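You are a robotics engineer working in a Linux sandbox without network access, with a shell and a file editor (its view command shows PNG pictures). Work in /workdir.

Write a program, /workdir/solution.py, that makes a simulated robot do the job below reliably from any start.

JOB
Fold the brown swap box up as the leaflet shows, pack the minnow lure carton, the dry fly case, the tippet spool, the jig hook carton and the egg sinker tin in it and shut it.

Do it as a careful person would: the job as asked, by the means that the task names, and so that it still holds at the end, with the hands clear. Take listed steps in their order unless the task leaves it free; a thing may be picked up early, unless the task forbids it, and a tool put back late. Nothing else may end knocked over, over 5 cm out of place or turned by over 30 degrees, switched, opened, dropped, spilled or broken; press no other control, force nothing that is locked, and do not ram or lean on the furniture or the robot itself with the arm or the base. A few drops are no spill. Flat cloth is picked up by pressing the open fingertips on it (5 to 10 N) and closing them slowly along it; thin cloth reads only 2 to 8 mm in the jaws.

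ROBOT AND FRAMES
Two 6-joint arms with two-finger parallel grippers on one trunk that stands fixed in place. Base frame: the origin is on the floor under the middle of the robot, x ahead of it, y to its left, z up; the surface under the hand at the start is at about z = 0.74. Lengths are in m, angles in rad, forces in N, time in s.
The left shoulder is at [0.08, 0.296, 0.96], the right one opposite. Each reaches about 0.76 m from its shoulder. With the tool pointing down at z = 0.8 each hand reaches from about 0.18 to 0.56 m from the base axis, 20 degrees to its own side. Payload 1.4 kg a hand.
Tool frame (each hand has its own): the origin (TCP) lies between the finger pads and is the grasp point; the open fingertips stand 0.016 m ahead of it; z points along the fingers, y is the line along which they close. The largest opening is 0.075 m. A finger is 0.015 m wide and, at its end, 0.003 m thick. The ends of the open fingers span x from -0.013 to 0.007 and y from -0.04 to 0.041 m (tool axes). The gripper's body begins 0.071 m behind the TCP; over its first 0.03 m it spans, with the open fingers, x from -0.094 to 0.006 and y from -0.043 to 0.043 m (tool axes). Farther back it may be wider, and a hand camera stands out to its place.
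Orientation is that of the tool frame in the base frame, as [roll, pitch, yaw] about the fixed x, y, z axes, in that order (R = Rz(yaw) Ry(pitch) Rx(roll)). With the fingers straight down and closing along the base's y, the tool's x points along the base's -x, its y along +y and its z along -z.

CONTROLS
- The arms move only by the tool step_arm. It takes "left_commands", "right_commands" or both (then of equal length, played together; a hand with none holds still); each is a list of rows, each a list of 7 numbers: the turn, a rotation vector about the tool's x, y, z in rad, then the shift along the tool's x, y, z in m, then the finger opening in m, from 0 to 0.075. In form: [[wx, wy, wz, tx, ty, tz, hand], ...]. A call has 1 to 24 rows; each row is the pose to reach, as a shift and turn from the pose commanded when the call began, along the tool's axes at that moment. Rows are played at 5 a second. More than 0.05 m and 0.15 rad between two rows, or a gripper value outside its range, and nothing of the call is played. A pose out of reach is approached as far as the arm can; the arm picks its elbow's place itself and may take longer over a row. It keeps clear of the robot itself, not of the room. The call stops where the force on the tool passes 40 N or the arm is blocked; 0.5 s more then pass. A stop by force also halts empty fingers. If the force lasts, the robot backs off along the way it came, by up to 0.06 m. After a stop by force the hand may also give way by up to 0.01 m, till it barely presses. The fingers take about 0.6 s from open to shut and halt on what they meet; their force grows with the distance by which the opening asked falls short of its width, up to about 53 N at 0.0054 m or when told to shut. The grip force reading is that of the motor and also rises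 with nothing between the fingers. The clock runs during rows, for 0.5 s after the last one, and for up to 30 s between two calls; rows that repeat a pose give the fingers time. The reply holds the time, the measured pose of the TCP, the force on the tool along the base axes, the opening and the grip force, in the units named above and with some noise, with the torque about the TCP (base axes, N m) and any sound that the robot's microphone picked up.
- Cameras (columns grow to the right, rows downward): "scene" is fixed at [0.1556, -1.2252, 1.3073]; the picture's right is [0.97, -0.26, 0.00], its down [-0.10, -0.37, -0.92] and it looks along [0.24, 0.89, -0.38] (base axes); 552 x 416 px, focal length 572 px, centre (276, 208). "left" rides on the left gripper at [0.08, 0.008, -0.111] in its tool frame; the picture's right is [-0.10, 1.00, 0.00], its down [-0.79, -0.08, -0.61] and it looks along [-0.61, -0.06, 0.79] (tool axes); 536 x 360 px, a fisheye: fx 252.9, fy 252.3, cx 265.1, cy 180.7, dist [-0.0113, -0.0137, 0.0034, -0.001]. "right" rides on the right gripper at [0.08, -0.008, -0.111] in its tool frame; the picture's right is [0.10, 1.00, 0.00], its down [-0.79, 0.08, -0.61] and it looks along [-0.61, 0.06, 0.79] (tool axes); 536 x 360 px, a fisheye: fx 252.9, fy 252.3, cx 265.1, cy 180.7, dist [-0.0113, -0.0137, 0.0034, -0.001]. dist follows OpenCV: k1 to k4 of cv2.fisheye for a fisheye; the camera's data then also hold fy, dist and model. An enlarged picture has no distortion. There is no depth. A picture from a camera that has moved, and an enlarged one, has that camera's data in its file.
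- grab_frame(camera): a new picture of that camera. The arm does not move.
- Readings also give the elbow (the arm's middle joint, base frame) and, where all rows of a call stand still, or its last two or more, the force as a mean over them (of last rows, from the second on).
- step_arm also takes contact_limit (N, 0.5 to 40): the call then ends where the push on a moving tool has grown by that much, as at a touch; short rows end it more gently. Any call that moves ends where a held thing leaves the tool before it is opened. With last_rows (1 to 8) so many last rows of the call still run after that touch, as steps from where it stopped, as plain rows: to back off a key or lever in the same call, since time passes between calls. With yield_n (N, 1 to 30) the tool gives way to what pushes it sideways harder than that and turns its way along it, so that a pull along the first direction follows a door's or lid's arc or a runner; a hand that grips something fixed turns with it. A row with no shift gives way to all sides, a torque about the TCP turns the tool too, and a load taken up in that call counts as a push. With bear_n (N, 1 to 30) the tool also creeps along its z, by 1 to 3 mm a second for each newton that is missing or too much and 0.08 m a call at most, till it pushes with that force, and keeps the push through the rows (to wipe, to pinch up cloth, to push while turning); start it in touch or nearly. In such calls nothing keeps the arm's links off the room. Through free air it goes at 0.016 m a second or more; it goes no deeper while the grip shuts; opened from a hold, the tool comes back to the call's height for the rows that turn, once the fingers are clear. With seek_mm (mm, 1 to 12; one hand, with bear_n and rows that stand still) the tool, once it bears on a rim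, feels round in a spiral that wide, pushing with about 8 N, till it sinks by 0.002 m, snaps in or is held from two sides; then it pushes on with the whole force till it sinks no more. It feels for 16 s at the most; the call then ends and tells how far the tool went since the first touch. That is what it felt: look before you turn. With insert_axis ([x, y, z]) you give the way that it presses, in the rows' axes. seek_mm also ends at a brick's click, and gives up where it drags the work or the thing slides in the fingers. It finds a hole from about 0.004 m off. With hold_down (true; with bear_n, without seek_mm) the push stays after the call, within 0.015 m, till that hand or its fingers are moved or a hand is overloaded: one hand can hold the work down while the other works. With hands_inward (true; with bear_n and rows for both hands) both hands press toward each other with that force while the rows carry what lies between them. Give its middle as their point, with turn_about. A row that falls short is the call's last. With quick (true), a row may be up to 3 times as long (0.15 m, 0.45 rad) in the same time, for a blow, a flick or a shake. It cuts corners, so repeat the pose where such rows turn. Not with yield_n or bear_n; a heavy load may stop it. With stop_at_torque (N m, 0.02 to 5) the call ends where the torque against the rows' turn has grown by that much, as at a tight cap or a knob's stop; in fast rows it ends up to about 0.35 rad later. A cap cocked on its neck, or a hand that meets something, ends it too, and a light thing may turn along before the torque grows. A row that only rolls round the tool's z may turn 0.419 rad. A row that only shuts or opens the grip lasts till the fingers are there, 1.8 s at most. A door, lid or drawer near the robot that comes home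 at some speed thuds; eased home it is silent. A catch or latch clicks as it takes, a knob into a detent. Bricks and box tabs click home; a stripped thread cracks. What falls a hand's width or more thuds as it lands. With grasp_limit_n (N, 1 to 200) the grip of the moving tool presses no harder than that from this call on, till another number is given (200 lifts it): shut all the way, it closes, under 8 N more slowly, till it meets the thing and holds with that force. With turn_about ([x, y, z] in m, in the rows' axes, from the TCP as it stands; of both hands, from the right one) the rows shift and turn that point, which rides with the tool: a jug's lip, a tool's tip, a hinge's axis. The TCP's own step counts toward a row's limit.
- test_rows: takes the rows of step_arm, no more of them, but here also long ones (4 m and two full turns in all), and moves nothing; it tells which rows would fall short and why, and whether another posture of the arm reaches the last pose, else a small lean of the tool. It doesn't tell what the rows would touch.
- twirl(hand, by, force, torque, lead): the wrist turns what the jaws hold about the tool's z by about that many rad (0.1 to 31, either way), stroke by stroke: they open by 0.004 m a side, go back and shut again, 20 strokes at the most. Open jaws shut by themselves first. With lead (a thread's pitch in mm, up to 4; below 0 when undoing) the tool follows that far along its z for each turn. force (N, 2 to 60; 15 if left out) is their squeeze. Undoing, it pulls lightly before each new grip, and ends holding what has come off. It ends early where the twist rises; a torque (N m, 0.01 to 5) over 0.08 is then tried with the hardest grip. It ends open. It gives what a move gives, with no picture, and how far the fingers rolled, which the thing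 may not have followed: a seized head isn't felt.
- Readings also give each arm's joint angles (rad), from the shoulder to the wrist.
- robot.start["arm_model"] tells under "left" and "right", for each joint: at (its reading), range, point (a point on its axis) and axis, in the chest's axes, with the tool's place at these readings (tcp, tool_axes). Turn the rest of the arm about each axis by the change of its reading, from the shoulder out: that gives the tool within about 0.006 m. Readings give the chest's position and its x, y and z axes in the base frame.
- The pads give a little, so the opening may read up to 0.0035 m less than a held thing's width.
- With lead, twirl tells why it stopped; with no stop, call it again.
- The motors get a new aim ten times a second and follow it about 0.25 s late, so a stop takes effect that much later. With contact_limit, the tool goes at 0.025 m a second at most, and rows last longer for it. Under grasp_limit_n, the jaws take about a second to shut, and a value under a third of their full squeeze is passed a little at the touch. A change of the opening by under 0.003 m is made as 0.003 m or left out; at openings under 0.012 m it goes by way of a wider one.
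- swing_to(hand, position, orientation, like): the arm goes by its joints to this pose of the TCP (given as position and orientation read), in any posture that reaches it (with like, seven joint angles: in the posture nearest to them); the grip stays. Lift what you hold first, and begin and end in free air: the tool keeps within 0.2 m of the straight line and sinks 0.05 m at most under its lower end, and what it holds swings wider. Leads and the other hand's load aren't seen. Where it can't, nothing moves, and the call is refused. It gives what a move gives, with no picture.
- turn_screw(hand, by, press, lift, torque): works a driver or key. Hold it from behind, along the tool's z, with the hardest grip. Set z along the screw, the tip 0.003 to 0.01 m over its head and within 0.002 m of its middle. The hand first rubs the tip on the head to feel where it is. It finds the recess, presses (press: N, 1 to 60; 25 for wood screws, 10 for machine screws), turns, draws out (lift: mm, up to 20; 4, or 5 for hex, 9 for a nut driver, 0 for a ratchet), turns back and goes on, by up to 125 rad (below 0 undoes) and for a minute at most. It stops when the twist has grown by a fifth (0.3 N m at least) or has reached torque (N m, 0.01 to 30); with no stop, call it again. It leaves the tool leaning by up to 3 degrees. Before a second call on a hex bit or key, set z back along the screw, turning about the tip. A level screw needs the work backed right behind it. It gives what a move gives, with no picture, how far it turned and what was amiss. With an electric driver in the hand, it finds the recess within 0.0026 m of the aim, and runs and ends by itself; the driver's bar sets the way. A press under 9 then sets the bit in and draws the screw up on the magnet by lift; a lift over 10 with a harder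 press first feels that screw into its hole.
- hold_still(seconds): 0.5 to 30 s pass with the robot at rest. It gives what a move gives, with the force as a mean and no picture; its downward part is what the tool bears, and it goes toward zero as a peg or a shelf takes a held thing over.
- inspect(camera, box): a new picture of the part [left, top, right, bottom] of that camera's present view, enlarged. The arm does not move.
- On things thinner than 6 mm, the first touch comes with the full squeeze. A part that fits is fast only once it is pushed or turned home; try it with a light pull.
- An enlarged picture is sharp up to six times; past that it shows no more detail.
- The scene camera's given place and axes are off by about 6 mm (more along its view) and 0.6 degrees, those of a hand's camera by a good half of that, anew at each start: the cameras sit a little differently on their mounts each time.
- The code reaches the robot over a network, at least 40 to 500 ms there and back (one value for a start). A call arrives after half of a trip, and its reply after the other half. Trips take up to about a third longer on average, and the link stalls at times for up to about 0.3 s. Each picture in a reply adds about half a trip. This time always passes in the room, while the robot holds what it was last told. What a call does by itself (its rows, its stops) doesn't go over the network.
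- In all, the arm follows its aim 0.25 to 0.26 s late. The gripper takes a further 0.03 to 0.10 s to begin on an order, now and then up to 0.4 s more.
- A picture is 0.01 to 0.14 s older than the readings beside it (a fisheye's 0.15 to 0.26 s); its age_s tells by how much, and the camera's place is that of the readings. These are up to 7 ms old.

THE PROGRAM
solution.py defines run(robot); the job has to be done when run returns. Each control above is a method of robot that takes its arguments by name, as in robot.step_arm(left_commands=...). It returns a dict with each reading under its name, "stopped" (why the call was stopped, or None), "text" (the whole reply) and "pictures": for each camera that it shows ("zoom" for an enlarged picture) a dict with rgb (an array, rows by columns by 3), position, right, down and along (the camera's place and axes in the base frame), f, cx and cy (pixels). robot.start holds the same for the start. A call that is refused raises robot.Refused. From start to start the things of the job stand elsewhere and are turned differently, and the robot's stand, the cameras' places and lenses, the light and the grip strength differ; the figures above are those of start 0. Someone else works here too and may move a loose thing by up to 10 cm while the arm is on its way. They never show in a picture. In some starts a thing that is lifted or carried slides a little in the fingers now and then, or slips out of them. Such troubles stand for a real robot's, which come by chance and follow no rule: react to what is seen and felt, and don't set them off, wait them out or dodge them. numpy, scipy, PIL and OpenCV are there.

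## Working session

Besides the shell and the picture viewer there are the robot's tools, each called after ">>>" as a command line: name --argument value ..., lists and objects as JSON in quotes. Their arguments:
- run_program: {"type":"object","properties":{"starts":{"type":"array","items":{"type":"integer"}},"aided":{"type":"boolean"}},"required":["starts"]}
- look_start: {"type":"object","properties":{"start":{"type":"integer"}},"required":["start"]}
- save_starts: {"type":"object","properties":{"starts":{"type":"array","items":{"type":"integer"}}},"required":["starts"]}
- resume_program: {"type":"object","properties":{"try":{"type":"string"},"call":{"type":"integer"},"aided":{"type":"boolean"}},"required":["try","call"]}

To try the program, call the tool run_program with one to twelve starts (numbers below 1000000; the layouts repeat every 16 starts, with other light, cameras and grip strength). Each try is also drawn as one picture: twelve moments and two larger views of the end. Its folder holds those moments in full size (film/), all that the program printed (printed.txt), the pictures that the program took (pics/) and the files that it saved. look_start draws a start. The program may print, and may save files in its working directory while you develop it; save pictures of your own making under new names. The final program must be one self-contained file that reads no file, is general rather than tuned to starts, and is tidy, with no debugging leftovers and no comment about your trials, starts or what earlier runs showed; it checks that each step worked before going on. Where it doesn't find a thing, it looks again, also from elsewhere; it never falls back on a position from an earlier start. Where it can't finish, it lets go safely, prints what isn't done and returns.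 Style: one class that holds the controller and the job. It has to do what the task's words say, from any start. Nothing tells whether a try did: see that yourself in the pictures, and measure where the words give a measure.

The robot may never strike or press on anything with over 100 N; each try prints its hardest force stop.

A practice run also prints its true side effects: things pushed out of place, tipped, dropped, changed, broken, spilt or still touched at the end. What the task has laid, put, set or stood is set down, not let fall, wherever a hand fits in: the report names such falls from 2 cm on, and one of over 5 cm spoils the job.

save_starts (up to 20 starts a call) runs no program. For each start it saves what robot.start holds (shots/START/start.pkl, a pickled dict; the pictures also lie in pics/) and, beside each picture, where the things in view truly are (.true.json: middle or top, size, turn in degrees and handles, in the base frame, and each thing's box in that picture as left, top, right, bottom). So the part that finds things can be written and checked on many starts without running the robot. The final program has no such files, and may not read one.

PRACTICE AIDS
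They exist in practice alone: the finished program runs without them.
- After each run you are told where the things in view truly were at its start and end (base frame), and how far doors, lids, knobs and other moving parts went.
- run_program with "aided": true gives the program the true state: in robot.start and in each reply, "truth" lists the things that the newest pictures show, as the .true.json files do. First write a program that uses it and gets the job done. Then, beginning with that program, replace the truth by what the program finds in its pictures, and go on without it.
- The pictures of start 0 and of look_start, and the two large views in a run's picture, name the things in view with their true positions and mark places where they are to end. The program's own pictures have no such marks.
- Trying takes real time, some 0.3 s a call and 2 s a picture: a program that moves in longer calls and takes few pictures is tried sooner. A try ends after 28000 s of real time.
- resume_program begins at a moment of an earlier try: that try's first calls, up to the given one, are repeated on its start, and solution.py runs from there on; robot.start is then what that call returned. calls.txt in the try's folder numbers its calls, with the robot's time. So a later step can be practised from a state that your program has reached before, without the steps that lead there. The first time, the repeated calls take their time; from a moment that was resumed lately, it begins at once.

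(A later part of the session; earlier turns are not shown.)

```bash
cd /workdir && cat src/d_lid.py
```

```text
    # ------------------------------------------------------------------ back wall, wings and flap

    def grip_front(self):
        """Have the left hand hold the tray by the near end of its double front wall, unless it does."""
        def paths(along=(-0.05,)):
            return self.grip_paths([(x, *spot[1:]) for x in along], [lean(0, tilt) for tilt in (25, 32, 40, 15)])

        arm, spot = self.arms["left"], vec(-0.05, 0.078, 0.028 if any(map(self.packed, self.goods)) else 0.016)
        self.withdraw("right")
        if arm.grip > 0 or arm.gap < 0.005 or np.linalg.norm(self.local(self.tool("left")[0]) - spot) > 0.025:
            if arm.wrench.any() or arm.grip == 0 < arm.gap - 0.001:
                self.lift_off("left", 0.03)
            if self.best_fit("left", paths())[0] < -0.004:
                self.grip("left", lambda: paths((-0.02, 0.01, 0.04)), 0.005)
                self.arrange("left", YAWS, left=paths)
                self.lift_off("left", 0.03)
            self.grip("left", paths, 0.005)

    def back_paths(self):
        """Ways to get a finger under the lid's end and swing the back wall up with it."""
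        def under(angle, force=1.5, radius=0.19):
            tip = crease.point + radius * crease.radial(angle) - 0.004 * crease.onward(angle)
            return pose(tip, R, 0, force * crease.onward(angle))

        crease = self.crease("back")
        low = crease.point + 0.25 * crease.out + 0.014 * UP
        for heading in (80, 70, 60, 50, 40):
            R = self.facing(rz(heading - 90) @ rx(60) @ DOWN)
            yield [pose(low + 0.08 * UP, R, 0), pose(low), pose(low - 0.05 * crease.out), under(15, radius=0.2), under(25, radius=0.2),
                   *map(under, range(35, 102, 11)), *[under(angle, 0) for angle in (90, 70, 45)], under(35, 0, 0.25)]

    def raise_back(self):
        """Lift the tray so that the lid comes off the table, and swing the back wall up."""
        poses = self.approach("right", self.back_paths)
        spot, R = self.aimed("left")
        self.reach("right", poses[1], within=0.003)
        self.move("left", pose(), pose(spot + 0.035 * UP, rot(self.crease("back").axis * 0.05) @ R), step=0.01)
        self.move("right", *poses[2:5], step=0.012)
        self.probe("right", "arc")
        self.move("left", pose(spot, R), pose(force=-18 * UP), step=0.008)
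        self.move("right", *poses[5:-4], step=0.012)
        self.dwell(15)
        self.probe("right", "up")
        self.move("right", *poses[-4:], step=0.02)
        self.relax(3, "flap")
        self.loosen(0.006, 2)
        self.look("right", back=(0, 44, 55), lid=(-3, 6, 45))

    def fold_back(self):
        for _ in range(3):
            if self.angle("back") + self.angle("lid") < 30:
                self.grip_front()
                self.arrange("left", (0, -8, -15), right=self.back_paths)
                self.raise_back()
        if self.angle("back") + self.angle("lid") < 30:
            raise Failed("the back wall does not come up")
        for attempt in range(2):
            if self.angle("back") + self.angle("lid") < 62:
                self.crease_lid(48 + 6 * attempt)

    def crease_lid(self, lid):
        """Bend the lid some way over the upright back wall, so that it stays raised."""
        self.stand_tray(dict(left=self.backing_paths, right=self.lid_paths))
        self.stand_lid_up(lid)
        self.dwell(20)
        self.probe("right", "stood")
        steps = np.linspace(1, 0, 10)
        self.together({"right": [self.raising(t, lid, max(0, 7 * t - 3), 0.01 * (1 - t)) for t in steps],
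                       "left": [self.backing(max(0, 4 * t - 2), 0.015 * (t < 0.2)) for t in steps]})
        self.move("right", self.raising(0, off=0.03), step=0.012)
        self.lift_off("left")
        self.look("left", "right", back=(5, 48, 62), lid=(0, 22, 50))

    def twist(self, name, yaws, paths, rest):
        """Take a wing or the flap by its faces and turn it in about its crease, so far that it stays."""
        for _ in range(4):
            if self.angle(name) > rest - 5:
                return
            self.grip_front()
            self.arrange("left", yaws, right=paths)
            self.relax(2, "back", "lid")
            self.look()
            poses = self.approach("right", paths)
            self.reach("right", poses[1], step=0.015, within=0.002)
            self.move("right", *[poses[2]] * 3)
            self.probe("right", "gripped")
            if self.arms["right"].gap > 0.001:
                self.move("right", *poses[3:-4], step=0.008)
                self.dwell(15)
                self.probe("right", "twisted")
                held = self.arms["right"].gap > 0.001
                self.move("right", *poses[-4:], step=0.015)
                if held:
                    self.expect(name, rest, 2)
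                    return
            else:
                self.move("right", poses[1], poses[0], step=0.015)
            self.look("right", **{name: (-10, self.angle(name), 95)})
        raise Failed("a wing or the flap does not fold")

    def wing_path(self, name, slant, lead):
        crease, start = self.crease(name, -0.043), self.angle(name) + lead
        down = unit(self.crease(name, 0.01).point - self.crease(name).point)

        def at(angle, gap, back=0.0):
            radial = crease.radial(angle)
            z = cos(slant) * down - sin(slant) * radial
            return pose(crease.point + 0.021 * radial - back * z, axes(z, np.cross(radial, z)), gap)

        wide = 0.04 + 0.0006 * lead
        return [at(start, wide, 0.08), at(start, wide), *[at(angle, 0) for angle in (*np.linspace(start, 150, 10), 120, 90)],
                at(90, 0.02), at(90, 0.02, 0.08)]

    def flap_path(self, slant, along):
        start, lid, across = max(self.angle("flap"), 5), self.angle("lid"), self.box_frame()[1][:, 0]
        give = np.clip(self.angle("back") + lid - 44, 0, 34)

        def at(angle, gap, back=0.0, strain=0.0):
            crease = self.crease("flap", along, lid=lid - give * strain)
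            z = sin(slant) * across - cos(slant) * crease.radial(angle)
            return pose(crease.point + 0.013 * crease.radial(angle) - back * z, axes(z, np.cross(across, z)), gap, -1.5 * strain * crease.up)

        return [at(start, 0.045, 0.06), at(start, 0.045), *[at(start + (115 - start) * t, 0, 0, min(1, 2 * t)) for t in np.linspace(0, 1, 11)],
                at(92, 0, 0, 0.7), at(69, 0, 0, 0.4), at(69, 0.03, 0, 0.4), at(69, 0.03, 0.06, 0.4)]

    def fold_wings(self):
        for name in ("wingF", "wingN"):
            self.twist(name, (-50, -60, -70, -40), lambda: (self.wing_path(name, slant, lead) for lead in (0, 20) for slant in (20, 10, 0)), 89)
        self.twist("flap", (0, -10, -20, -30, -40), lambda: (self.flap_path(slant, along) for slant in (30, 40, 48) for along in (-0.02, 0.03)), 60)

    # ------------------------------------------------------------------ shutting

    def astride(self, lid, press, heel, gap=0.07):
        """The pose with one fingertip low on the upright back wall and the other on the lid, and their two pushes."""
        crease = self.crease("lid", 0, back=90)
        low = crease.point - 0.0145 * crease.out - CARD / 2 * crease.up
        surface = crease.point - CARD / 2 * crease.onward(lid)
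        along = (low - surface) @ crease.radial(lid)
        high = surface + (along + math.sqrt(along ** 2 + gap ** 2 - (low - surface) @ (low - surface))) * crease.radial(lid)
        y = unit(high - low)
        R = axes(np.cross(y, -crease.axis), y)
        meet = high + crease.onward(lid) * (high - low)[2] / sin(lid)
        return pose(meet, R, gap, press * crease.onward(lid) + heel * crease.up, at=(meet - (low + high) / 2) @ R)

    def on_flap(self, R, lid, flap, push=0.0, drag=0.0, off=0.0):
        """The pose in which the shut fingers bear on the flap's outer face, the back wall being upright."""
        crease = self.crease("flap", 0, back=90, lid=lid)
        spot = crease.point + 0.023 * crease.radial(flap) - (CARD / 2 + off) * crease.onward(flap)
        return pose(spot, R, 0, -push * self.box_frame()[1][:, 1] - drag * UP, at=(0, -0.003, 0))

    def backing(self, force=0.0, off=0.0, rise=0.0):
        """The pose in which the left fingers back the front wall."""
        return pose(self.world((0, 0.085 + off, 0.03 + rise)), self.facing(rz(15) @ rx(-55) @ DOWN), 0, self.facing(vec(0, -force, 0)))

    def raising(self, t, end=40, force=0.0, off=0.0):
        """The pose in which a right finger has pushed the lid part of the way from its rest to an upright back wall.
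        The finger slides toward the hinge, so that its friction keeps the tray from tipping."""
        back, lid = self.angle("back"), self.angle("lid")
        crease, angle = self.crease("lid", 0, back=back + (90 - back) * t), lid + (max(end, lid) - lid) * t
        spot = crease.point + (0.072 - 0.015 * t) * crease.radial(angle) - CARD / 2 * crease.onward(angle) + self.facing(vec(0, -off, 0))
        return pose(spot, self.astride(40, 0, 0).R, 0.07, force * crease.onward(angle), finger=1)

    def flap_paths(self):
        for tilt, pitch in ((22, 0), (22, 15), (28, 25)):
            R = self.facing(rx(-tilt) @ ry(-pitch) @ DOWN)
            yield [self.on_flap(R, 72, 65), self.on_flap(R, 72, 112, 12), *self.backing_paths()[0]]

    def backing_paths(self):
        return [[self.backing(off=0.03, rise=0.06), self.backing(3)]]

    def lid_paths(self):
        return [[self.raising(0, off=0.05), self.raising(0.5, force=2), self.astride(40, 3, 0), self.astride(72, 4.5, 10.5), self.astride(83, 6.5, 0)]]

    def stand_tray(self, *needs):
        """Slide the tray, unless it stands so, to where the hands can take the paths of the first of some needs
        that can be met, and let go of it."""
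        self.withdraw("right")
        for work in needs:
            if min(self.best_fit(hand, paths())[0] for hand, paths in work.items()) > -0.003 and abs(self.x[5]) < 0.6:
                break
            self.grip_front()
            if self.arrange("left", YAWS, **work) > -0.003:
                break
        if self.arms["left"].wrench.any():
            self.lift_off("left", 0.03)
        self.relax(2, "back", "lid")
        self.look("left")

    def stand_lid_up(self, lid=40):
        """Push the back wall upright with the right hand, while the left backs the tray."""
        self.swing("right", self.raising(0, off=0.05))
        self.approach("left", self.backing_paths)
        self.reach("left", self.backing(off=0.012), self.backing(off=0.001), step=0.01)
        self.move("right", self.raising(0, off=0.05), self.raising(0, off=0.008), step=0.01)
        steps = np.linspace(0, 1, 13)
        self.together({"right": [self.raising(t, lid, t * lid / 13) for t in steps], "left": [self.backing(2 * t) for t in steps]})
        self.probe("right", "raised")

    def bring_lid_over(self):
        """Take the lid nearly down with one finger, while the other keeps the back wall upright."""
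        steps, lid = np.linspace(0, 1, 13), max(40, self.angle("lid"))
        self.together({"right": [self.astride(lid + (AJAR - lid) * t, 3 + t, 2 * min(1, 3 * t)) for t in steps],
                       "left": [self.backing(2 + min(1, 3 * t)) for t in steps]})
        self.together({"right": [self.astride(AJAR, 4, 0)] * 2, "left": [self.backing()] * 2})
        self.probe("right", "over")
        self.move("left", self.backing(off=0.025), step=0.012)

    def tuck_flap(self):
        """See where the flap hangs, bend it in over the front wall and take it down behind it."""
        _, y, z = self.local(self.finger("right", 1)) - self.local(self.crease("lid", 0, back=90).point)
        lid, flap = math.degrees(math.atan2(y, z - CARD / 2)), self.angle("flap")
        R = self.first_fit("left", self.flap_paths())[0].R
        self.move("left", self.on_flap(R, lid, flap, off=0.035), step=0.012)
        self.expect("back", 90, 1)
        self.look("left", lid=(lid - 8, lid, lid + 8), flap=(flap - 15, flap, flap + 15))
        lid, flap, steps = self.angle("back") + self.angle("lid") - 90, self.angle("flap"), np.linspace(0, 1, 13)
        self.reach("left", self.on_flap(R, lid, flap, off=0.015), self.on_flap(R, lid, flap, off=0.003), step=0.008)
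        self.together({"right": [self.astride(AJAR, 4, 10.5 * t) for t in steps],
                       "left": [self.on_flap(R, lid, flap + (112 - flap) * t, 12 * t, 0.5 + 2 * t) for t in steps]})
        self.probe("left", "bent")
        steps = steps[::2]
        self.together({"right": [self.astride(AJAR + (81 - lid) * t, 4.5, 10.5) for t in steps],
                       "left": [self.on_flap(R, lid + (82 - lid) * t, 112 - 7 * t, 12, 3) for t in steps]})
        self.probe("left", "tucked")
        self.together({"right": [self.astride(AJAR + 81 - lid + 2 * t, 4.5 + 2 * t, 10.5 * (1 - t)) for t in steps],
                       "left": [self.on_flap(R, 81, 105 - 30 * t, 12 * max(0, 1 - 1.3 * t)) for t in steps]})
        self.move("right", self.astride(AJAR + 82 - lid, 2, 0))
        self.move("left", pose(self.world((0, 0.105, 0.1))), step=0.012)
        self.lift_off("right")
        self.expect("flap", 72, 8)
        self.look("left", back=(40, 87, 91), lid=(30, 84, 95))
        self.withdraw("right")

    def shut(self):
        for _ in range(3):
            self.withdraw("left")
            self.stand_tray(dict(left=self.flap_paths, right=self.lid_paths))
            self.stand_lid_up()
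            self.bring_lid_over()
            self.tuck_flap()
            if self.angle("back") + self.angle("lid") > 166:
                self.press("left", (0, 0.068, 0.046), [lean(0, tilt) for tilt in (5, 20, 35)] + [lean(-60, 40)], 7, 0.018)
                self.dwell(20)
                self.probe("left", "home")
                self.lift_off("left")
                self.expect("back", 88, 1.5)
                self.look("left", lid=(45, 91, 96))
                self.withdraw("left")
                if abs(self.angle("back") + self.angle("lid") - 180) < 4:
                    return
            self.withdraw("left")
            self.look(back=(40, 50, 91), lid=(30, 48, 95))
        raise Failed("the lid does not stay shut")
```

```bash
cd /workdir && sed -n 1,420p src/b_core.py
```

```text
class Failed(Exception):
    """A step of the job could not be done."""


class BoxPacker:
    """Estimates the arms' errors and the state of the box from pictures, and does the job."""

    def __init__(self, robot):
        self.robot = robot
        self.arms = {}
        chest = vec(*robot.start["chest position"])
        for hand in HANDS:
            model = robot.start["arm_model"][hand]
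            limits = np.array(model["range"])[JOINTS]
            self.arms[hand] = SimpleNamespace(
                at=np.array(model["at"])[JOINTS], low=limits[:, 0] + 0.04, high=limits[:, 1] - 0.04,
                points=np.array(model["point"])[JOINTS] + chest, axes=unit(np.array(model["axis"])[JOINTS]),
                tcp=np.array(model["tcp"]) + chest, tool=squared(np.array(model["tool_axes"]).T),
                drag=vec(0.004, 0.013, 0.009, 0.009, 0.010, 0.007), way=np.zeros(6), grip=OPEN, wrench=np.zeros(6), in_step=True)
        for arm in self.arms.values():
            arm.low[2] = ELBOW
            rest_pose(arm)
        self.take_readings(robot.start)
        for hand, arm in self.arms.items():
            arm.sent = arm.read
            arm.q_sent = arm.q.copy()
            arm.q_aim = arm.q.copy()
        self.x = np.zeros(STATES)
        spread = np.zeros(STATES)
        spread[BOX] = 0.02, 0.02, 0.002, 1e-4, 1e-4, 0.05
        spread[FOLDS] = 1e-4
        spread[SCENE] = 0.012, 0.012, 0.012, 0.008, 0.008, 0.008
        for part in ARM.values():
            spread[part.joints] = np.radians([1, 1.8, 1.8, 1.8, 1.5, 1.5, .15, .2, .4, .4, .3, .3, .2, .1, .1, .1, .1, .1])
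            spread[part.foot] = 0.002
            spread[part.mount] = 0.005, 0.005, 0.005, 0.0035, 0.0035, 0.0035
        self.P = np.diag(spread ** 2)
        self.x[2] = TABLE
        self.home = None
        self.scene = robot.start["pictures"]["scene"]
        self.clicked = False
        self.last_ranges = {}
        self.goods = {}
        self.calibrated = set()

    # ------------------------------------------------------------------ readings and frames

    def take_readings(self, reply):
        for hand, arm in self.arms.items():
            arm.read = (vec(*reply[hand + "_position"]), Rotation.from_euler("xyz", reply[hand + "_orientation"]).as_matrix())
            arm.q = np.array(reply[hand + "_joint angles"])[JOINTS]
            arm.gap = reply[hand + "_finger_gap"]
            arm.force = vec(*reply[hand + "_ft_force"])

    def true_joints(self, hand, q, slack):
        return q + error_terms(self.arms[hand], q, slack) @ self.x[ARM[hand].joints]

    def slack(self, hand):
        arm = self.arms[hand]
        return np.tanh((arm.q_sent - arm.q) / 0.003)

    def tool(self, hand, q=None):
        """Where the middle between the fingertips truly is, and the tool's axes."""
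        arm = self.arms[hand]
        p, R, _, _ = forward(arm, self.true_joints(hand, arm.q if q is None else q, self.slack(hand)))
        return p + self.x[ARM[hand].foot] + TIP * R[:, 2], R

    def finger(self, hand, finger):
        """Where the inner edge of one fingertip truly is."""
        p, R = self.tool(hand)
        return p + finger * self.arms[hand].gap / 2 * R[:, 1]

    def balls(self, hand):
        arm = self.arms[hand]
        return arm_balls(arm, self.true_joints(hand, arm.q, np.zeros(6)), arm.gap)

    def box_frame(self):
        return self.x[0:3].copy(), rot(self.x[3:6])

    def world(self, point, R=None):
        """A point, or a pose, of the box frame in the base frame."""
        origin, turn = self.box_frame()
        p = origin + np.asarray(point, float) @ turn.T
        return p if R is None else (p, turn @ R)

    def local(self, point):
        origin, turn = self.box_frame()
        return (np.asarray(point, float) - origin) @ turn

    def angle(self, name):
        return math.degrees(self.x[FOLDS][NAMES.index(name)])

    def expect(self, name, degrees, spread):
        """Replace what is known about a crease."""
        i = FOLDS.start + NAMES.index(name)
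        self.x[i] = math.radians(degrees)
        self.P[i, :] = self.P[:, i] = 0
        self.P[i, i] = math.radians(spread) ** 2

    def relax(self, degrees, *names):
        """Allow for creases having given."""
        k = [FOLDS.start + NAMES.index(name) for name in names]
        self.P[k, k] += math.radians(degrees) ** 2

    def loosen(self, shift, degrees):
        """Allow for the box having slid."""
        self.P[[0, 1, 5], [0, 1, 5]] += vec(shift, shift, math.radians(degrees)) ** 2

    # ------------------------------------------------------------------ motion

    def solve(self, hand, tip, R):
        """The joint readings at which the fingertips truly are at a pose, and the room left to their limits."""
        arm = self.arms[hand]
        q, room = inverse(arm, tip - TIP * R[:, 2] - self.x[ARM[hand].foot], R)
        q = 2 * q - self.true_joints(hand, q, np.zeros(6))
        return np.clip(q, arm.low, arm.high), min(room + 0.04, (q - arm.low).min(), (arm.high - q).min())

    def aimed(self, hand):
        """Where the middle between the fingertips was last sent, and the tool's axes."""
        arm = self.arms[hand]
        p, R, _, _ = forward(arm, self.true_joints(hand, arm.q_aim, np.zeros(6)))
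        return p + self.x[ARM[hand].foot] + TIP * R[:, 2], R

    def line(self, hand, poses, step=None):
        """Rows (joint angles, opening, wrench and its joint torques) along straight lines through poses, or one for each."""
        arm = self.arms[hand]
        grip, wrench = arm.grip, arm.wrench
        p0, R0 = self.aimed(hand)
        rows = []
        for target in poses:
            R, gap = R0 if target.R is None else target.R, grip if target.gap is None else target.gap
            lever = R @ (target.at + vec(0, target.finger * gap / 2, 0))
            p = p0 if target.p is None else target.p - lever
            push = np.r_[target.force, np.cross(lever, target.force)]
            turn = unrot(R0.T @ R)
            n = 1 if step is None else max(1, math.ceil(max(
                np.linalg.norm(p - p0) / step, np.linalg.norm(turn) / min(0.09, 12 * step),
                np.linalg.norm((push - wrench)[:3]) / 4) - 0.01))
            for t in np.arange(1, n + 1) / n:
                tip, load = p0 + (p - p0) * t, wrench + (push - wrench) * t
                q, reach = self.solve(hand, tip, R0 @ rot(turn * t))
                if reach < (-0.02 if step is None else -0.3):
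                    raise Failed("the %s hand does not reach %s" % (hand, np.round(p, 3)))
                tcp, _, points, joints = forward(arm, q)
                give = np.c_[np.cross(joints, tip - points), joints] @ load / STIFFNESS
                give *= LEAD / max(LEAD, np.linalg.norm(forward(arm, q + give)[0] - tcp))
                rows.append(SimpleNamespace(q=q, grip=grip + (gap - grip) * t, wrench=load, give=give,
                                            reach=min(reach, (q + give - arm.low).min(), (arm.high - q - give).min())))
            p0, R0, grip, wrench = p, R, gap, push
        return rows

    def play(self, plans, **options):
        """Run rows, leading each joint by its friction and by the torque asked of it. Tells whether they all ran."""
        leads = {}
        for hand, rows in plans.items():
            arm, leads[hand] = self.arms[hand], []
            last = arm.q_aim if arm.wrench.any() else arm.q
            for row in rows:
                moving = np.abs(row.q - last) > 0.0015
                arm.way = np.where(moving, np.sign(row.q - last), arm.way)
                last = np.where(moving, row.q, last)
                lead = row.q + arm.way * (arm.drag - self.x[ARM[hand].joints][12:]) + row.give
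                leads[hand].append((np.clip(lead, arm.low - 0.015, arm.high + 0.015), row.grip))
            arm.q_aim, arm.wrench = rows[-1].q, rows[-1].wrench
        return self.send(leads, **options)

    def send(self, plans, **options):
        """Send rows of commanded joint angles as they are."""
        poses = {hand: [(*self.arms[hand].sent, self.arms[hand].q_sent, self.arms[hand].grip)] for hand in plans}
        for i in range(max(map(len, plans.values()))):
            steps, parts = {}, 1
            for hand, rows in plans.items():
                (p0, R0, q0, _), (q, grip) = poses[hand][-1], rows[min(i, len(rows) - 1)]
                p, R = forward(self.arms[hand], q)[:2]
                parts = max(parts, math.ceil(max(np.linalg.norm(p - p0) / 0.045, np.linalg.norm(unrot(R0.T @ R)) / 0.13)))
                steps[hand] = q0, q, grip
            for hand, (q0, q1, grip) in steps.items():
                poses[hand] += [(*forward(self.arms[hand], q)[:2], q, grip) for q in np.linspace(q0, q1, parts + 1)[1:]]
        poses = {hand: rows[1:] for hand, rows in poses.items()}
        count = max(map(len, poses.values()))
        for first in range(0, count, 24):
            commands = {}
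            for hand, rows in poses.items():
                p0, R0 = self.arms[hand].sent
                commands[hand + "_commands"] = [
                    [*map(float, unrot(R0.T @ R)), *map(float, (p - p0) @ R0), float(np.clip(grip, 0, OPEN))]
                    for p, R, _, grip in rows[first:first + 24]]
            reply = self.robot.step_arm(**commands, **options)
            for hand, rows in poses.items():
                arm = self.arms[hand]
                p, R, arm.q_sent, arm.grip = rows[first:first + 24][-1]
                arm.sent = (p, R)
            if not self.heed(reply) or "out of reach" in reply["text"]:
                self.recover(plans, HANDS if reply["stopped"] else plans)
                return False
        return True

    def heed(self, reply):
        """Take in a reply. Tells whether its call ran without a stop."""
        self.take_readings(reply)
        self.clicked |= "heard: click" in reply["text"]
        self.note(reply)
        return not reply["stopped"]

    def dwell(self, seconds):
        if not self.heed(self.robot.hold_still(seconds=seconds)):
            self.recover((), HANDS)

    def recover(self, moving, halted):
        """Go on from where halted arms stand; one that was only holding takes up its load again."""
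        loads = {hand: self.arms[hand].wrench[:3] for hand in halted if hand not in moving and self.arms[hand].wrench.any()}
        for hand in halted:
            self.synchronise(hand)
        for hand, force in loads.items():
            self.move(hand, pose(force=0.93 * force))

    def synchronise(self, hand):
        """Make the robot's command known again by sending a hand to where it is, if the robot allows it there."""
        arm = self.arms[hand]
        p, R = arm.read
        try:
            arm.in_step = self.heed(self.robot.swing_to(
                hand=hand, position=p.tolist(), orientation=Rotation.from_matrix(R).as_euler("xyz").tolist(), like=np.insert(arm.q, 2, 0).tolist()))
        except self.robot.Refused:
            arm.in_step = False
        self.remark("sync", hand, arm.in_step)
        arm.sent, arm.q_sent, arm.q_aim, arm.wrench = arm.read, arm.q.copy(), arm.q.copy(), np.zeros(6)

    def note(self, reply):
        pass

    def move(self, hand, *poses, step=0.025, **options):
        return self.play({hand: self.line(hand, poses, step)}, **options)

    def together(self, paths, **options):
        """Take both hands through poses in step, a row for each."""
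        return self.play({hand: self.line(hand, poses) for hand, poses in paths.items()}, **options)

    def miss(self, hand):
        """How far the fingertips are from where they were sent."""
        return self.tool(hand)[0] - self.aimed(hand)[0]

    def settle(self, hand, within=0.001):
        """In free air, trim the command joint by joint till the hand is where it was sent."""
        arm = self.arms[hand]
        for attempt in range(5):
            lead = arm.q_sent - arm.q
            if attempt == 0:
                trailing = lead * arm.way > 0.3 * arm.drag
                arm.drag = np.where(trailing, 0.8 * arm.drag + 0.2 * np.minimum(np.abs(lead), 2 * arm.drag), arm.drag)
            if np.linalg.norm(self.miss(hand)) < within:
                break
            short = arm.q_aim - self.x[ARM[hand].joints][12:] * self.slack(hand) - arm.q
            onward = short * lead > 0
            trim = np.where(onward, arm.q_sent + short, arm.q + short + np.sign(short) * 0.85 * arm.drag)
            off = np.abs(short) > 0.0012
            arm.way = np.where(off, np.sign(short), arm.way)
            trim = np.clip(trim, arm.q - 0.01 - 2 * arm.drag, arm.q + 0.01 + 2 * arm.drag)
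            self.send({hand: [(np.where(off, trim, arm.q_sent), arm.grip)]})

    def reach(self, hand, *poses, step=0.025, within=0.001):
        ran = self.move(hand, *poses, step=step)
        self.settle(hand, within)
        return ran

    def follow(self, hand, poses, limit=18, guided=np.zeros(3), lost=np.inf):
        """Push through poses one by one, adding the force that the fingertips' lag shows to be missing,
        except in a direction in which the work guides them. Tells whether they kept within a distance."""
        arm, extra = self.arms[hand], np.zeros(3)
        for target in poses:
            force = target.force + extra
            force *= min(1, limit / (np.linalg.norm(force) + 1e-9))
            self.move(hand, pose(target.p, target.R, target.gap, force, target.finger, target.at), step=0.005)
            _, _, points, joints = forward(arm, arm.q)
            J = np.cross(joints, self.tool(hand)[0] - points).T
            free = np.eye(3) - np.outer(guided, guided)
            give = free @ (J / STIFFNESS) @ J.T @ free + 5e-4 * np.eye(3)
            extra = free @ (force - target.force) - 0.7 * np.linalg.solve(give, free @ self.miss(hand))
            self.trace(hand, force)
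            if np.linalg.norm(self.miss(hand)) > lost:
                return False
        return True

    def trace(self, hand, force):
        pass

    def spotted(self, *what):
        pass

    def probe(self, hand, tag):
        pass

    def remark(self, *words):
        pass

    def surroundings(self, hand, working=False):
        """A function that tells the room between an arm at some joint angles and all that it may not touch;
        at work, it may touch the box, and the table with its fingers."""
        arm, (others, sizes) = self.arms[hand], map(np.concatenate, zip(self.balls(OTHER[hand]), shoulder_balls(self.arms[OTHER[hand]])))
        card = None if working else cKDTree(self.card_points())
        error = self.true_joints(hand, arm.q, np.zeros(6)) - arm.q

        def room(q, gap, give=0):
            balls, radii = arm_balls(arm, q + error, gap)
            asked = arm_balls(arm, q + give, gap)[0] if np.any(give) else balls
            height = balls[:, 2] - np.interp(balls[:, 1] - self.home[1], (0.18, 0.22), (TABLE, TABLE + 0.03))
            distances = [np.linalg.norm(b - np.clip(b, *PLATFORM), axis=1) for b in (balls, asked)]
            distances += [(self.home + (0.197, 0, 0) - balls) @ EASEL, (np.linalg.norm(balls[:, None] - others, axis=2) - sizes).min(1)]
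            distances.append(np.linalg.norm(balls - np.minimum(balls, 0.97) * UP - arm.points[0] * (1, 1, 0), axis=1) - 0.04)
            if working:
                height[:FINGER_BALLS] = np.inf
            else:
                distances.append(card.query(balls)[0] - CARD)
            return (np.min(distances + [height], 0) - radii).min()

        return room

    def best_fit(self, hand, paths, enough=0.0):
        """The reach and room that the first list of poses with enough of them has to spare, or the best; and that list."""
        room, best = self.surroundings(hand, working=True), (-np.inf, None)
        for poses in paths:
            try:
                rows = self.line(hand, poses)
            except Failed:
                continue
            spare = min(min(row.reach / 4 - 0.012, room(row.q, row.grip, row.give) - 0.009) for row in rows)
            if spare > best[0]:
                best = spare, poses
            if spare > enough:
                break
        return best

    def first_fit(self, hand, paths, enough=0.0):
        spare, poses = self.best_fit(hand, paths, enough)
        if spare < -0.014:
            raise Failed("the %s hand has no room to work" % hand)
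        self.remark("fit", hand, round(spare, 3))
        return poses

    def route(self, nodes, room, margin):
        """The shortest free way from the first to the second of some joint angles, by way of the others."""
        needs = [min(margin, room(q) - 0.003) for q in nodes]
        cost, checked = np.linalg.norm((np.array(nodes)[:, None] - nodes) * (1, 1, 1, 0.5, 0.5, 0.3), axis=2) + 0.05, set()

        def free(i, j):
            span = np.abs(nodes[i] - nodes[j]).max()
            return all(room(nodes[i] + (nodes[j] - nodes[i]) * t) >
                       min(margin, needs[i] + 0.04 * t * span, needs[j] + 0.04 * (1 - t) * span)
                       for t in np.linspace(0, 1, 3 + int(span / 0.04))[1:-1])

        while True:
            lengths, onward = dijkstra(cost, indices=1, return_predecessors=True)
            if np.isinf(lengths[0]):
                return None
            legs = [(0, onward[0])]
            while legs[-1][1] != 1:
                legs.append((legs[-1][1], onward[legs[-1][1]]))
            blocked = [leg for leg in legs if leg not in checked and not free(*leg)]
            if not blocked:
                return [q for i, j in legs for q in [*np.linspace(nodes[i], nodes[j], 2 + int(np.abs(nodes[i] - nodes[j]).max() / 0.1))[1:], nodes[j]]]
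            checked.update(legs)
            for i, j in blocked:
                cost[i, j] = cost[j, i] = np.inf

    def swing(self, hand, target, margin=0.02):
        """Go to a pose through free air, joint by joint, by way of other poses where something is in the way."""
        arm, room, goal = self.arms[hand], self.surroundings(hand), self.line(hand, [target])[0]
        ends, gap, random = [arm.q_aim, goal.q], max(goal.grip, arm.grip), np.random.default_rng(0)
        vias = [inverse(arm, p - back * R[:, 2] + rise * UP, R)[0] for p, R in (forward(arm, q)[:2] for q in ends)
                for back, rise in ((0.05, 0), (0.12, 0), (0.2, 0), (0, 0.06), (0, 0.15), (0.1, 0.1), (0.12, 0.2), (0.2, 0.12))]
        vias.append(self.solve(hand, PARK[hand], DOWN)[0])
        for _ in range(4):
            vias = [q for q in np.clip(vias, arm.low, arm.high) if room(q, gap) > margin]
            way = self.route([arm.q_aim, goal.q] + vias, lambda q: room(q, gap), margin)
            if way and self.play({hand: [SimpleNamespace(q=q, grip=goal.grip if 2 * i >= len(way) else gap, wrench=np.zeros(6), give=0)
                                         for i, q in enumerate(way)]}):
                if arm.in_step and np.abs(arm.q_sent - arm.q)[[0, 4, 5]].max() < 0.03:
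                    return
                self.synchronise(hand)
                self.move(hand, target)
                return
            if not arm.in_step:
                self.move(hand, pose(self.tool(hand)[0] + (0.02, 0, 0.02)))
            vias += [q + random.normal(0, spread, 6) for q in ends for spread in np.linspace(0.05, 0.35, 30)]
        raise Failed("the %s hand finds no free way to %s" % (hand, np.round(target.p, 3)))

    def approach(self, hand, paths, look=None):
        """Go to the start of the first fitting path and look from there, till things are where they were thought to be.
        Gives the path as it is then."""
        def begins_here(path):
            return np.linalg.norm(path[0].p - start.p) < 0.012 and np.linalg.norm(unrot(path[0].R.T @ start.R)) < 0.1

        poses = self.first_fit(hand, paths())
        for _ in range(5):
            start = poses[0]
            self.swing(hand, start)
            (look or self.look)(hand)
            options = list(paths())
            poses, (spare, close) = self.first_fit(hand, options), self.best_fit(hand, filter(begins_here, options))
            if spare > min(0, self.best_fit(hand, [poses])[0]) - 0.005:
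                return close
        raise Failed("things do not keep still")

    # ------------------------------------------------------------------ pictures

    def shoot(self, hand):
        arm = self.arms[hand]
        self.send({hand: [(arm.q_sent, arm.grip)]})
        return self.view(hand, self.robot.grab_frame(camera=hand)["pictures"][hand])

    def zoom(self, point, half):
        """An enlarged scene picture of the room around a point."""
        pic = self.scene
        Q = (point - pic["position"]) @ np.c_[pic["right"], pic["down"], pic["along"]]
        middle, size = project(pic, Q), vec(1, 0.75) * half * pic["f"] / Q[2]
        box = np.clip([middle - size, middle + size], 0, pic["rgb"].shape[1::-1]).astype(int).ravel().tolist()
        return self.view("scene", self.robot.inspect(camera="scene", box=box)["pictures"]["zoom"])
```

```bash
cd /workdir && sed -n 1,190p src/c_fold.py
```

```text
    # ------------------------------------------------------------------ holding and shifting

    def crease(self, name, along=0.0, **angles):
        """A point on a crease, its axis, and where its panel points when flat and when folded square;
        the other creases stand as they are, or at the angles given."""
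        panel = PANELS[name]
        R, t = panel_frames([math.radians(angles.get(key, self.angle(key))) for key in NAMES])[panel.parent]
        point, R = self.world(R @ (panel.pivot + along * np.abs(panel.axis)) + t, R)
        axis, up = R @ panel.axis, R[:, 2]
        crease = SimpleNamespace(point=point, axis=axis, out=np.cross(up, axis), up=up)
        crease.radial = lambda angle: cos(angle) * crease.out + sin(angle) * up
        crease.onward = lambda angle: cos(angle) * up - sin(angle) * crease.out
        return crease

    def facing(self, R):
        """Tool axes of the box frame in the base frame."""
        return self.box_frame()[1] @ R

    def press(self, hand, spot, turns, force, gap=0.0):
        """Come down on a spot of the box and bear on it."""
        def paths():
            for R in turns:
                yield [pose(self.world(spot) + rise * UP, self.facing(R), gap, -push * UP)
                       for rise, push in ((0.075, 0), (0.012, 0), (0, 1), (0, 1), (0, force))]

        poses = self.approach(hand, paths)
        self.move(hand, *poses[:2])
        self.move(hand, *poses[2:4], step=0.004)
        if not any(self.move(hand, pose(poses[4].p, force=-share * force * UP)) for share in (1, 0.9, 0.75)):
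            raise Failed("the %s hand cannot bear on the box" % hand)

    def hold(self, hand):
        """Pin the base to the table with the shut fingertips, from the hand's own side, unless they pin it."""
        way, y, force = (-1, 0.05, 28) if hand == "left" else (1, -0.045, 20)
        if not self.arms[hand].wrench.any():
            self.withdraw(*HANDS)
            self.press(hand, (0, y, 0.001), [lean(way * heading, tilt, way * roll) for heading, tilt, roll in (
                (80, 35, 80), (70, 35, 45), (65, 36, 20), (60, 40, 0), (65, 46, 20))], force)

    def lift_off(self, hand, gap=None):
        """Stop pushing, open the fingers if asked to, and rise."""
        self.move(hand, pose())
        if gap:
            self.move(hand, pose(gap=min(OPEN, max(gap, self.arms[hand].gap + 0.01))), pose())
        self.move(hand, pose(self.tool(hand)[0] + 0.06 * UP))

    def withdraw(self, *hands):
        """Take hands off the box and out of the way."""
        for hand in hands:
            arm = self.arms[hand]
            grips = arm.grip == 0 and arm.gap > 0.001
            if grips or arm.wrench.any():
                self.lift_off(hand, 0.03 if grips else None)
        for hand in hands:
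            if np.linalg.norm(self.tool(hand)[0] - PARK[hand]) > 0.03:
                self.swing(hand, pose(PARK[hand], DOWN, 0))

    def carried(self, hand, origin, turn, force=(0, 0, 0)):
        """The pose of a hand that the box follows, for the box to stand at another place."""
        (p, R), (here, facing) = self.aimed(hand), self.box_frame()
        return pose(origin + turn @ facing.T @ (p - here), turn @ facing.T @ R, force=force)

    def placed(self, x, y, yaw):
        self.x[[0, 1, 5]] = x, y, math.radians(yaw)
        self.loosen(0.006, 2)

    def drag(self, low, high):
        """Slide the blank, with two fingertips on its base, to within some distances from the robot, unless it is there."""
        goal = vec((low + high) / 2, self.home[1] - 0.003, self.x[2])
        for attempt in range(6):
            if low < self.x[0] < high and abs(self.x[1] - goal[1]) < 0.015 and abs(self.x[5]) < 0.09 + 0.03 * attempt:
                return
            self.withdraw("left")
            if self.arms["right"].wrench.any():
                self.lift_off("right")
            self.press("right", (0, -0.02, 0.002), [lean(0, tilt) for tilt in (5, 20, 35)], 12, 0.07)
            here, yaw = self.x[:3].copy(), math.degrees(self.x[5])
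            push, count = 5 * unit(goal - here) - 12 * UP, 2 + int(max(np.linalg.norm(goal - here) / 0.02, abs(yaw) / 5))
            self.follow("right", [self.carried("right", here + (goal - here) * t, rz(yaw * (1 - t)), push)
                                  for t in (*np.linspace(0, 1, count)[1:], 1)], 16, UP)
            self.placed(*(here + self.tool("right")[0] - self.world((0, -0.02, 0)))[:2], yaw / 3)
            self.move("right", pose(self.tool("right")[0]))
            self.lift_off("right")
            self.look("right")
        raise Failed("the blank does not slide")

    def grip_paths(self, spots, turns):
        for spot, R in itertools.product(spots, turns):
            yield [pose(self.world(spot) + rise * UP, self.facing(R), 0.034, -push * UP)
                   for rise, push in ((0.075, 0), (0.035, 0), (0, 0), (0, 18))]

    def grip(self, hand, paths, least):
        """Take an upright wall between the fingers and pin the box down with it."""
        for _ in range(3):
            poses = self.approach(hand, paths)
            self.move(hand, *poses[:2])
            self.reach(hand, poses[2], step=0.01, within=0.002)
            self.move(hand, pose(gap=0), pose(), pose())
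            if self.arms[hand].gap > least:
                self.move(hand, pose(force=-18 * UP))
                return
            self.lift_off(hand, 0.034)
        raise Failed("the %s hand gets no hold on the box" % hand)

    def limits(self, yaw):
        """How far toward the leaflet (x) and toward the goods and their board (y) the box may stand at a yaw."""
        (x, y, z), (x0, y0, _) = (self.local(self.card_points()) @ rz(yaw).T).T, self.home
        edges = [self.goods[name][1] - thing.length / 2 if name in self.goods else y0 + 0.19 for name, thing in GOODS.items()]
        edge = min([edge for edge in edges if edge > y0 + 0.17], default=np.inf)
        return vec(x0 + 0.175 - (x - 0.6 * z).max(), min(edge - 0.015 - max(0.115, y[z < 0.035].max()), y0 + 0.19 - y[z < 0.012].max()))

    def arrange(self, hand, yaws, **work):
        """Slide the tray, by the wall that a hand grips, to where the paths that are to follow have room to spare, at one
        of some yaws (the first is preferred), and pin it down again. Tells how much there is to spare."""
        arm, state, (x0, y0) = self.arms[hand], self.x.copy(), self.home[:2]
        here, q = vec(*state[:2], math.degrees(state[5])), arm.q
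        usual = vec(0.41, min(y0 + 0.05, -0.1), yaws[0])
        places = {(min(max(x, x0 - 0.115), far), front - y, yaw) for yaw, (far, front) in zip(yaws, map(self.limits, yaws))
                  for x in (0.335, 0.36, 0.385, 0.41, 0.435, 0.46) for y in (0, 0.025, 0.05, 0.08, 0.11) if far > x0 - 0.115}
        costs = sorted((np.linalg.norm((place - usual) * (0.05, 0.05, 0.0002)), place) for place in places)
        if min(yaws) - 5 < here[2] < max(yaws) + 5 and here[1] < self.limits(here[2])[1] + 0.005:
            costs.insert(0, (0, tuple(here)))
        best = (-np.inf, here)
        for cost, (x, y, yaw) in costs:
            if best[0] > 0.015 - cost:
                break
            held = self.carried(hand, vec(x, y, state[2]), rz(yaw))
            spare = self.best_fit(hand, [[held]])[0]
            arm.q, self.x[[0, 1, 5]] = self.solve(hand, held.p, held.R)[0], (x, y, math.radians(yaw))
            for worker, paths in work.items():
                if spare - cost > best[0]:
                    spare = min(spare, self.best_fit(worker, paths(), 0.015)[0])
            arm.q, self.x = q, state.copy()
            if spare - cost > best[0]:
                best = min(spare, 0.0151) - cost, vec(x, y, yaw)
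        self.remark("arrange", round(best[0], 3), best[1].round(3))
        if np.abs(best[1] - here).max() > 1e-6:
            way = [self.carried(hand, vec(x, y, state[2]), rz(yaw)) for x, y, yaw in np.linspace(here, best[1], 5)]
            self.move(hand, *way, pose(force=-18 * UP), step=0.008)
            self.placed(*best[1])
        return best[0]

    # ------------------------------------------------------------------ sides and ears

    def pinch(self, name, harder):
        """Raise a side a stage farther off the table: one finger stands on the base, the other grips the side's edge
        against it, and the hand rolls about the first."""
        inset, length, start = 0.026, 0.043, max(0.0, self.angle(name))
        dip, end, rest, squeeze = (-3.5, 26, 10, 17) if start < 4 else (-3, 44, 22, 14)

        def path(outer, along, weight, slant):
            def straddle(span, roll, force, gap=None, rise=0.0):
                R, push = axes(-crease.onward(roll), outer * crease.radial(roll)), -force * (UP + slant * crease.out)
                return pose(crease.point - inset * crease.out + rise * UP, R, gap or span, push, at=(0, -outer * span / 2, 0))

            crease, span, bite = self.crease(name, along), inset + length * cos(start), length * sin(start)
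            wide = min(OPEN, span + 0.008)
            poses = [straddle(wide, 0, 0, rise=0.045), straddle(wide, 0, 0, rise=0.012 + bite), straddle(wide, dip, 0, rise=0.008),
                     straddle(wide, dip, 1), straddle(wide, dip, weight), straddle(span, dip, weight, span - 0.025)]
            for angle in np.linspace(start, end, 9)[1:]:
                x, z = inset + length * cos(angle), length * sin(angle) - CARD
                span = math.sqrt(x * x + z * z - bite * bite)
                roll = math.degrees(math.atan2(z, x) - math.atan2(bite, span))
                poses.append(straddle(span, roll, weight, span - 0.025))
            return poses + [straddle(wide, 0.3 * roll, weight / 2), straddle(wide, 0, 0, rise=0.002), straddle(wide, 0, 0, rise=0.055)]

        first, raised = 1 if name == "sideF" else -1, False
        poses = self.approach("right", lambda: (path(outer, along, *load) for load in ((27, 0), (24, 0.12), (21, 0.21))
                                                for along in (-0.055, -0.03) for outer in (first, -first)))
        self.reach("right", *poses[1:3], step=0.01)
        self.move("right", poses[3], poses[3], step=0.003)
        if self.move("right", poses[4], step=0.003) and self.move("right", *[poses[5]] * 6, step=0.003, grasp_limit_n=squeeze + harder):
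            self.move("right", *poses[6:-3], step=0.003)
            self.probe("right", "pinch")
            raised = self.arms["right"].gap > poses[-4].gap + 0.012
            self.dwell(8 if raised else 0.5)
            self.move("right", *poses[-3:-1], step=0.004)
        self.move("right", poses[-1], grasp_limit_n=200)
        self.look("right", **{name: (0, rest if raised else start + 2, 34)})
        return raised

    def lift_side(self, name):
        """Pinch a side up till a finger gets under it, squeezing harder where it slips."""
        slips = 0
        for _ in range(8):
            if self.angle(name) > 15:
                return
            self.withdraw("left")
            slips += not self.pinch(name, 2.5 * min(slips, 2))
```

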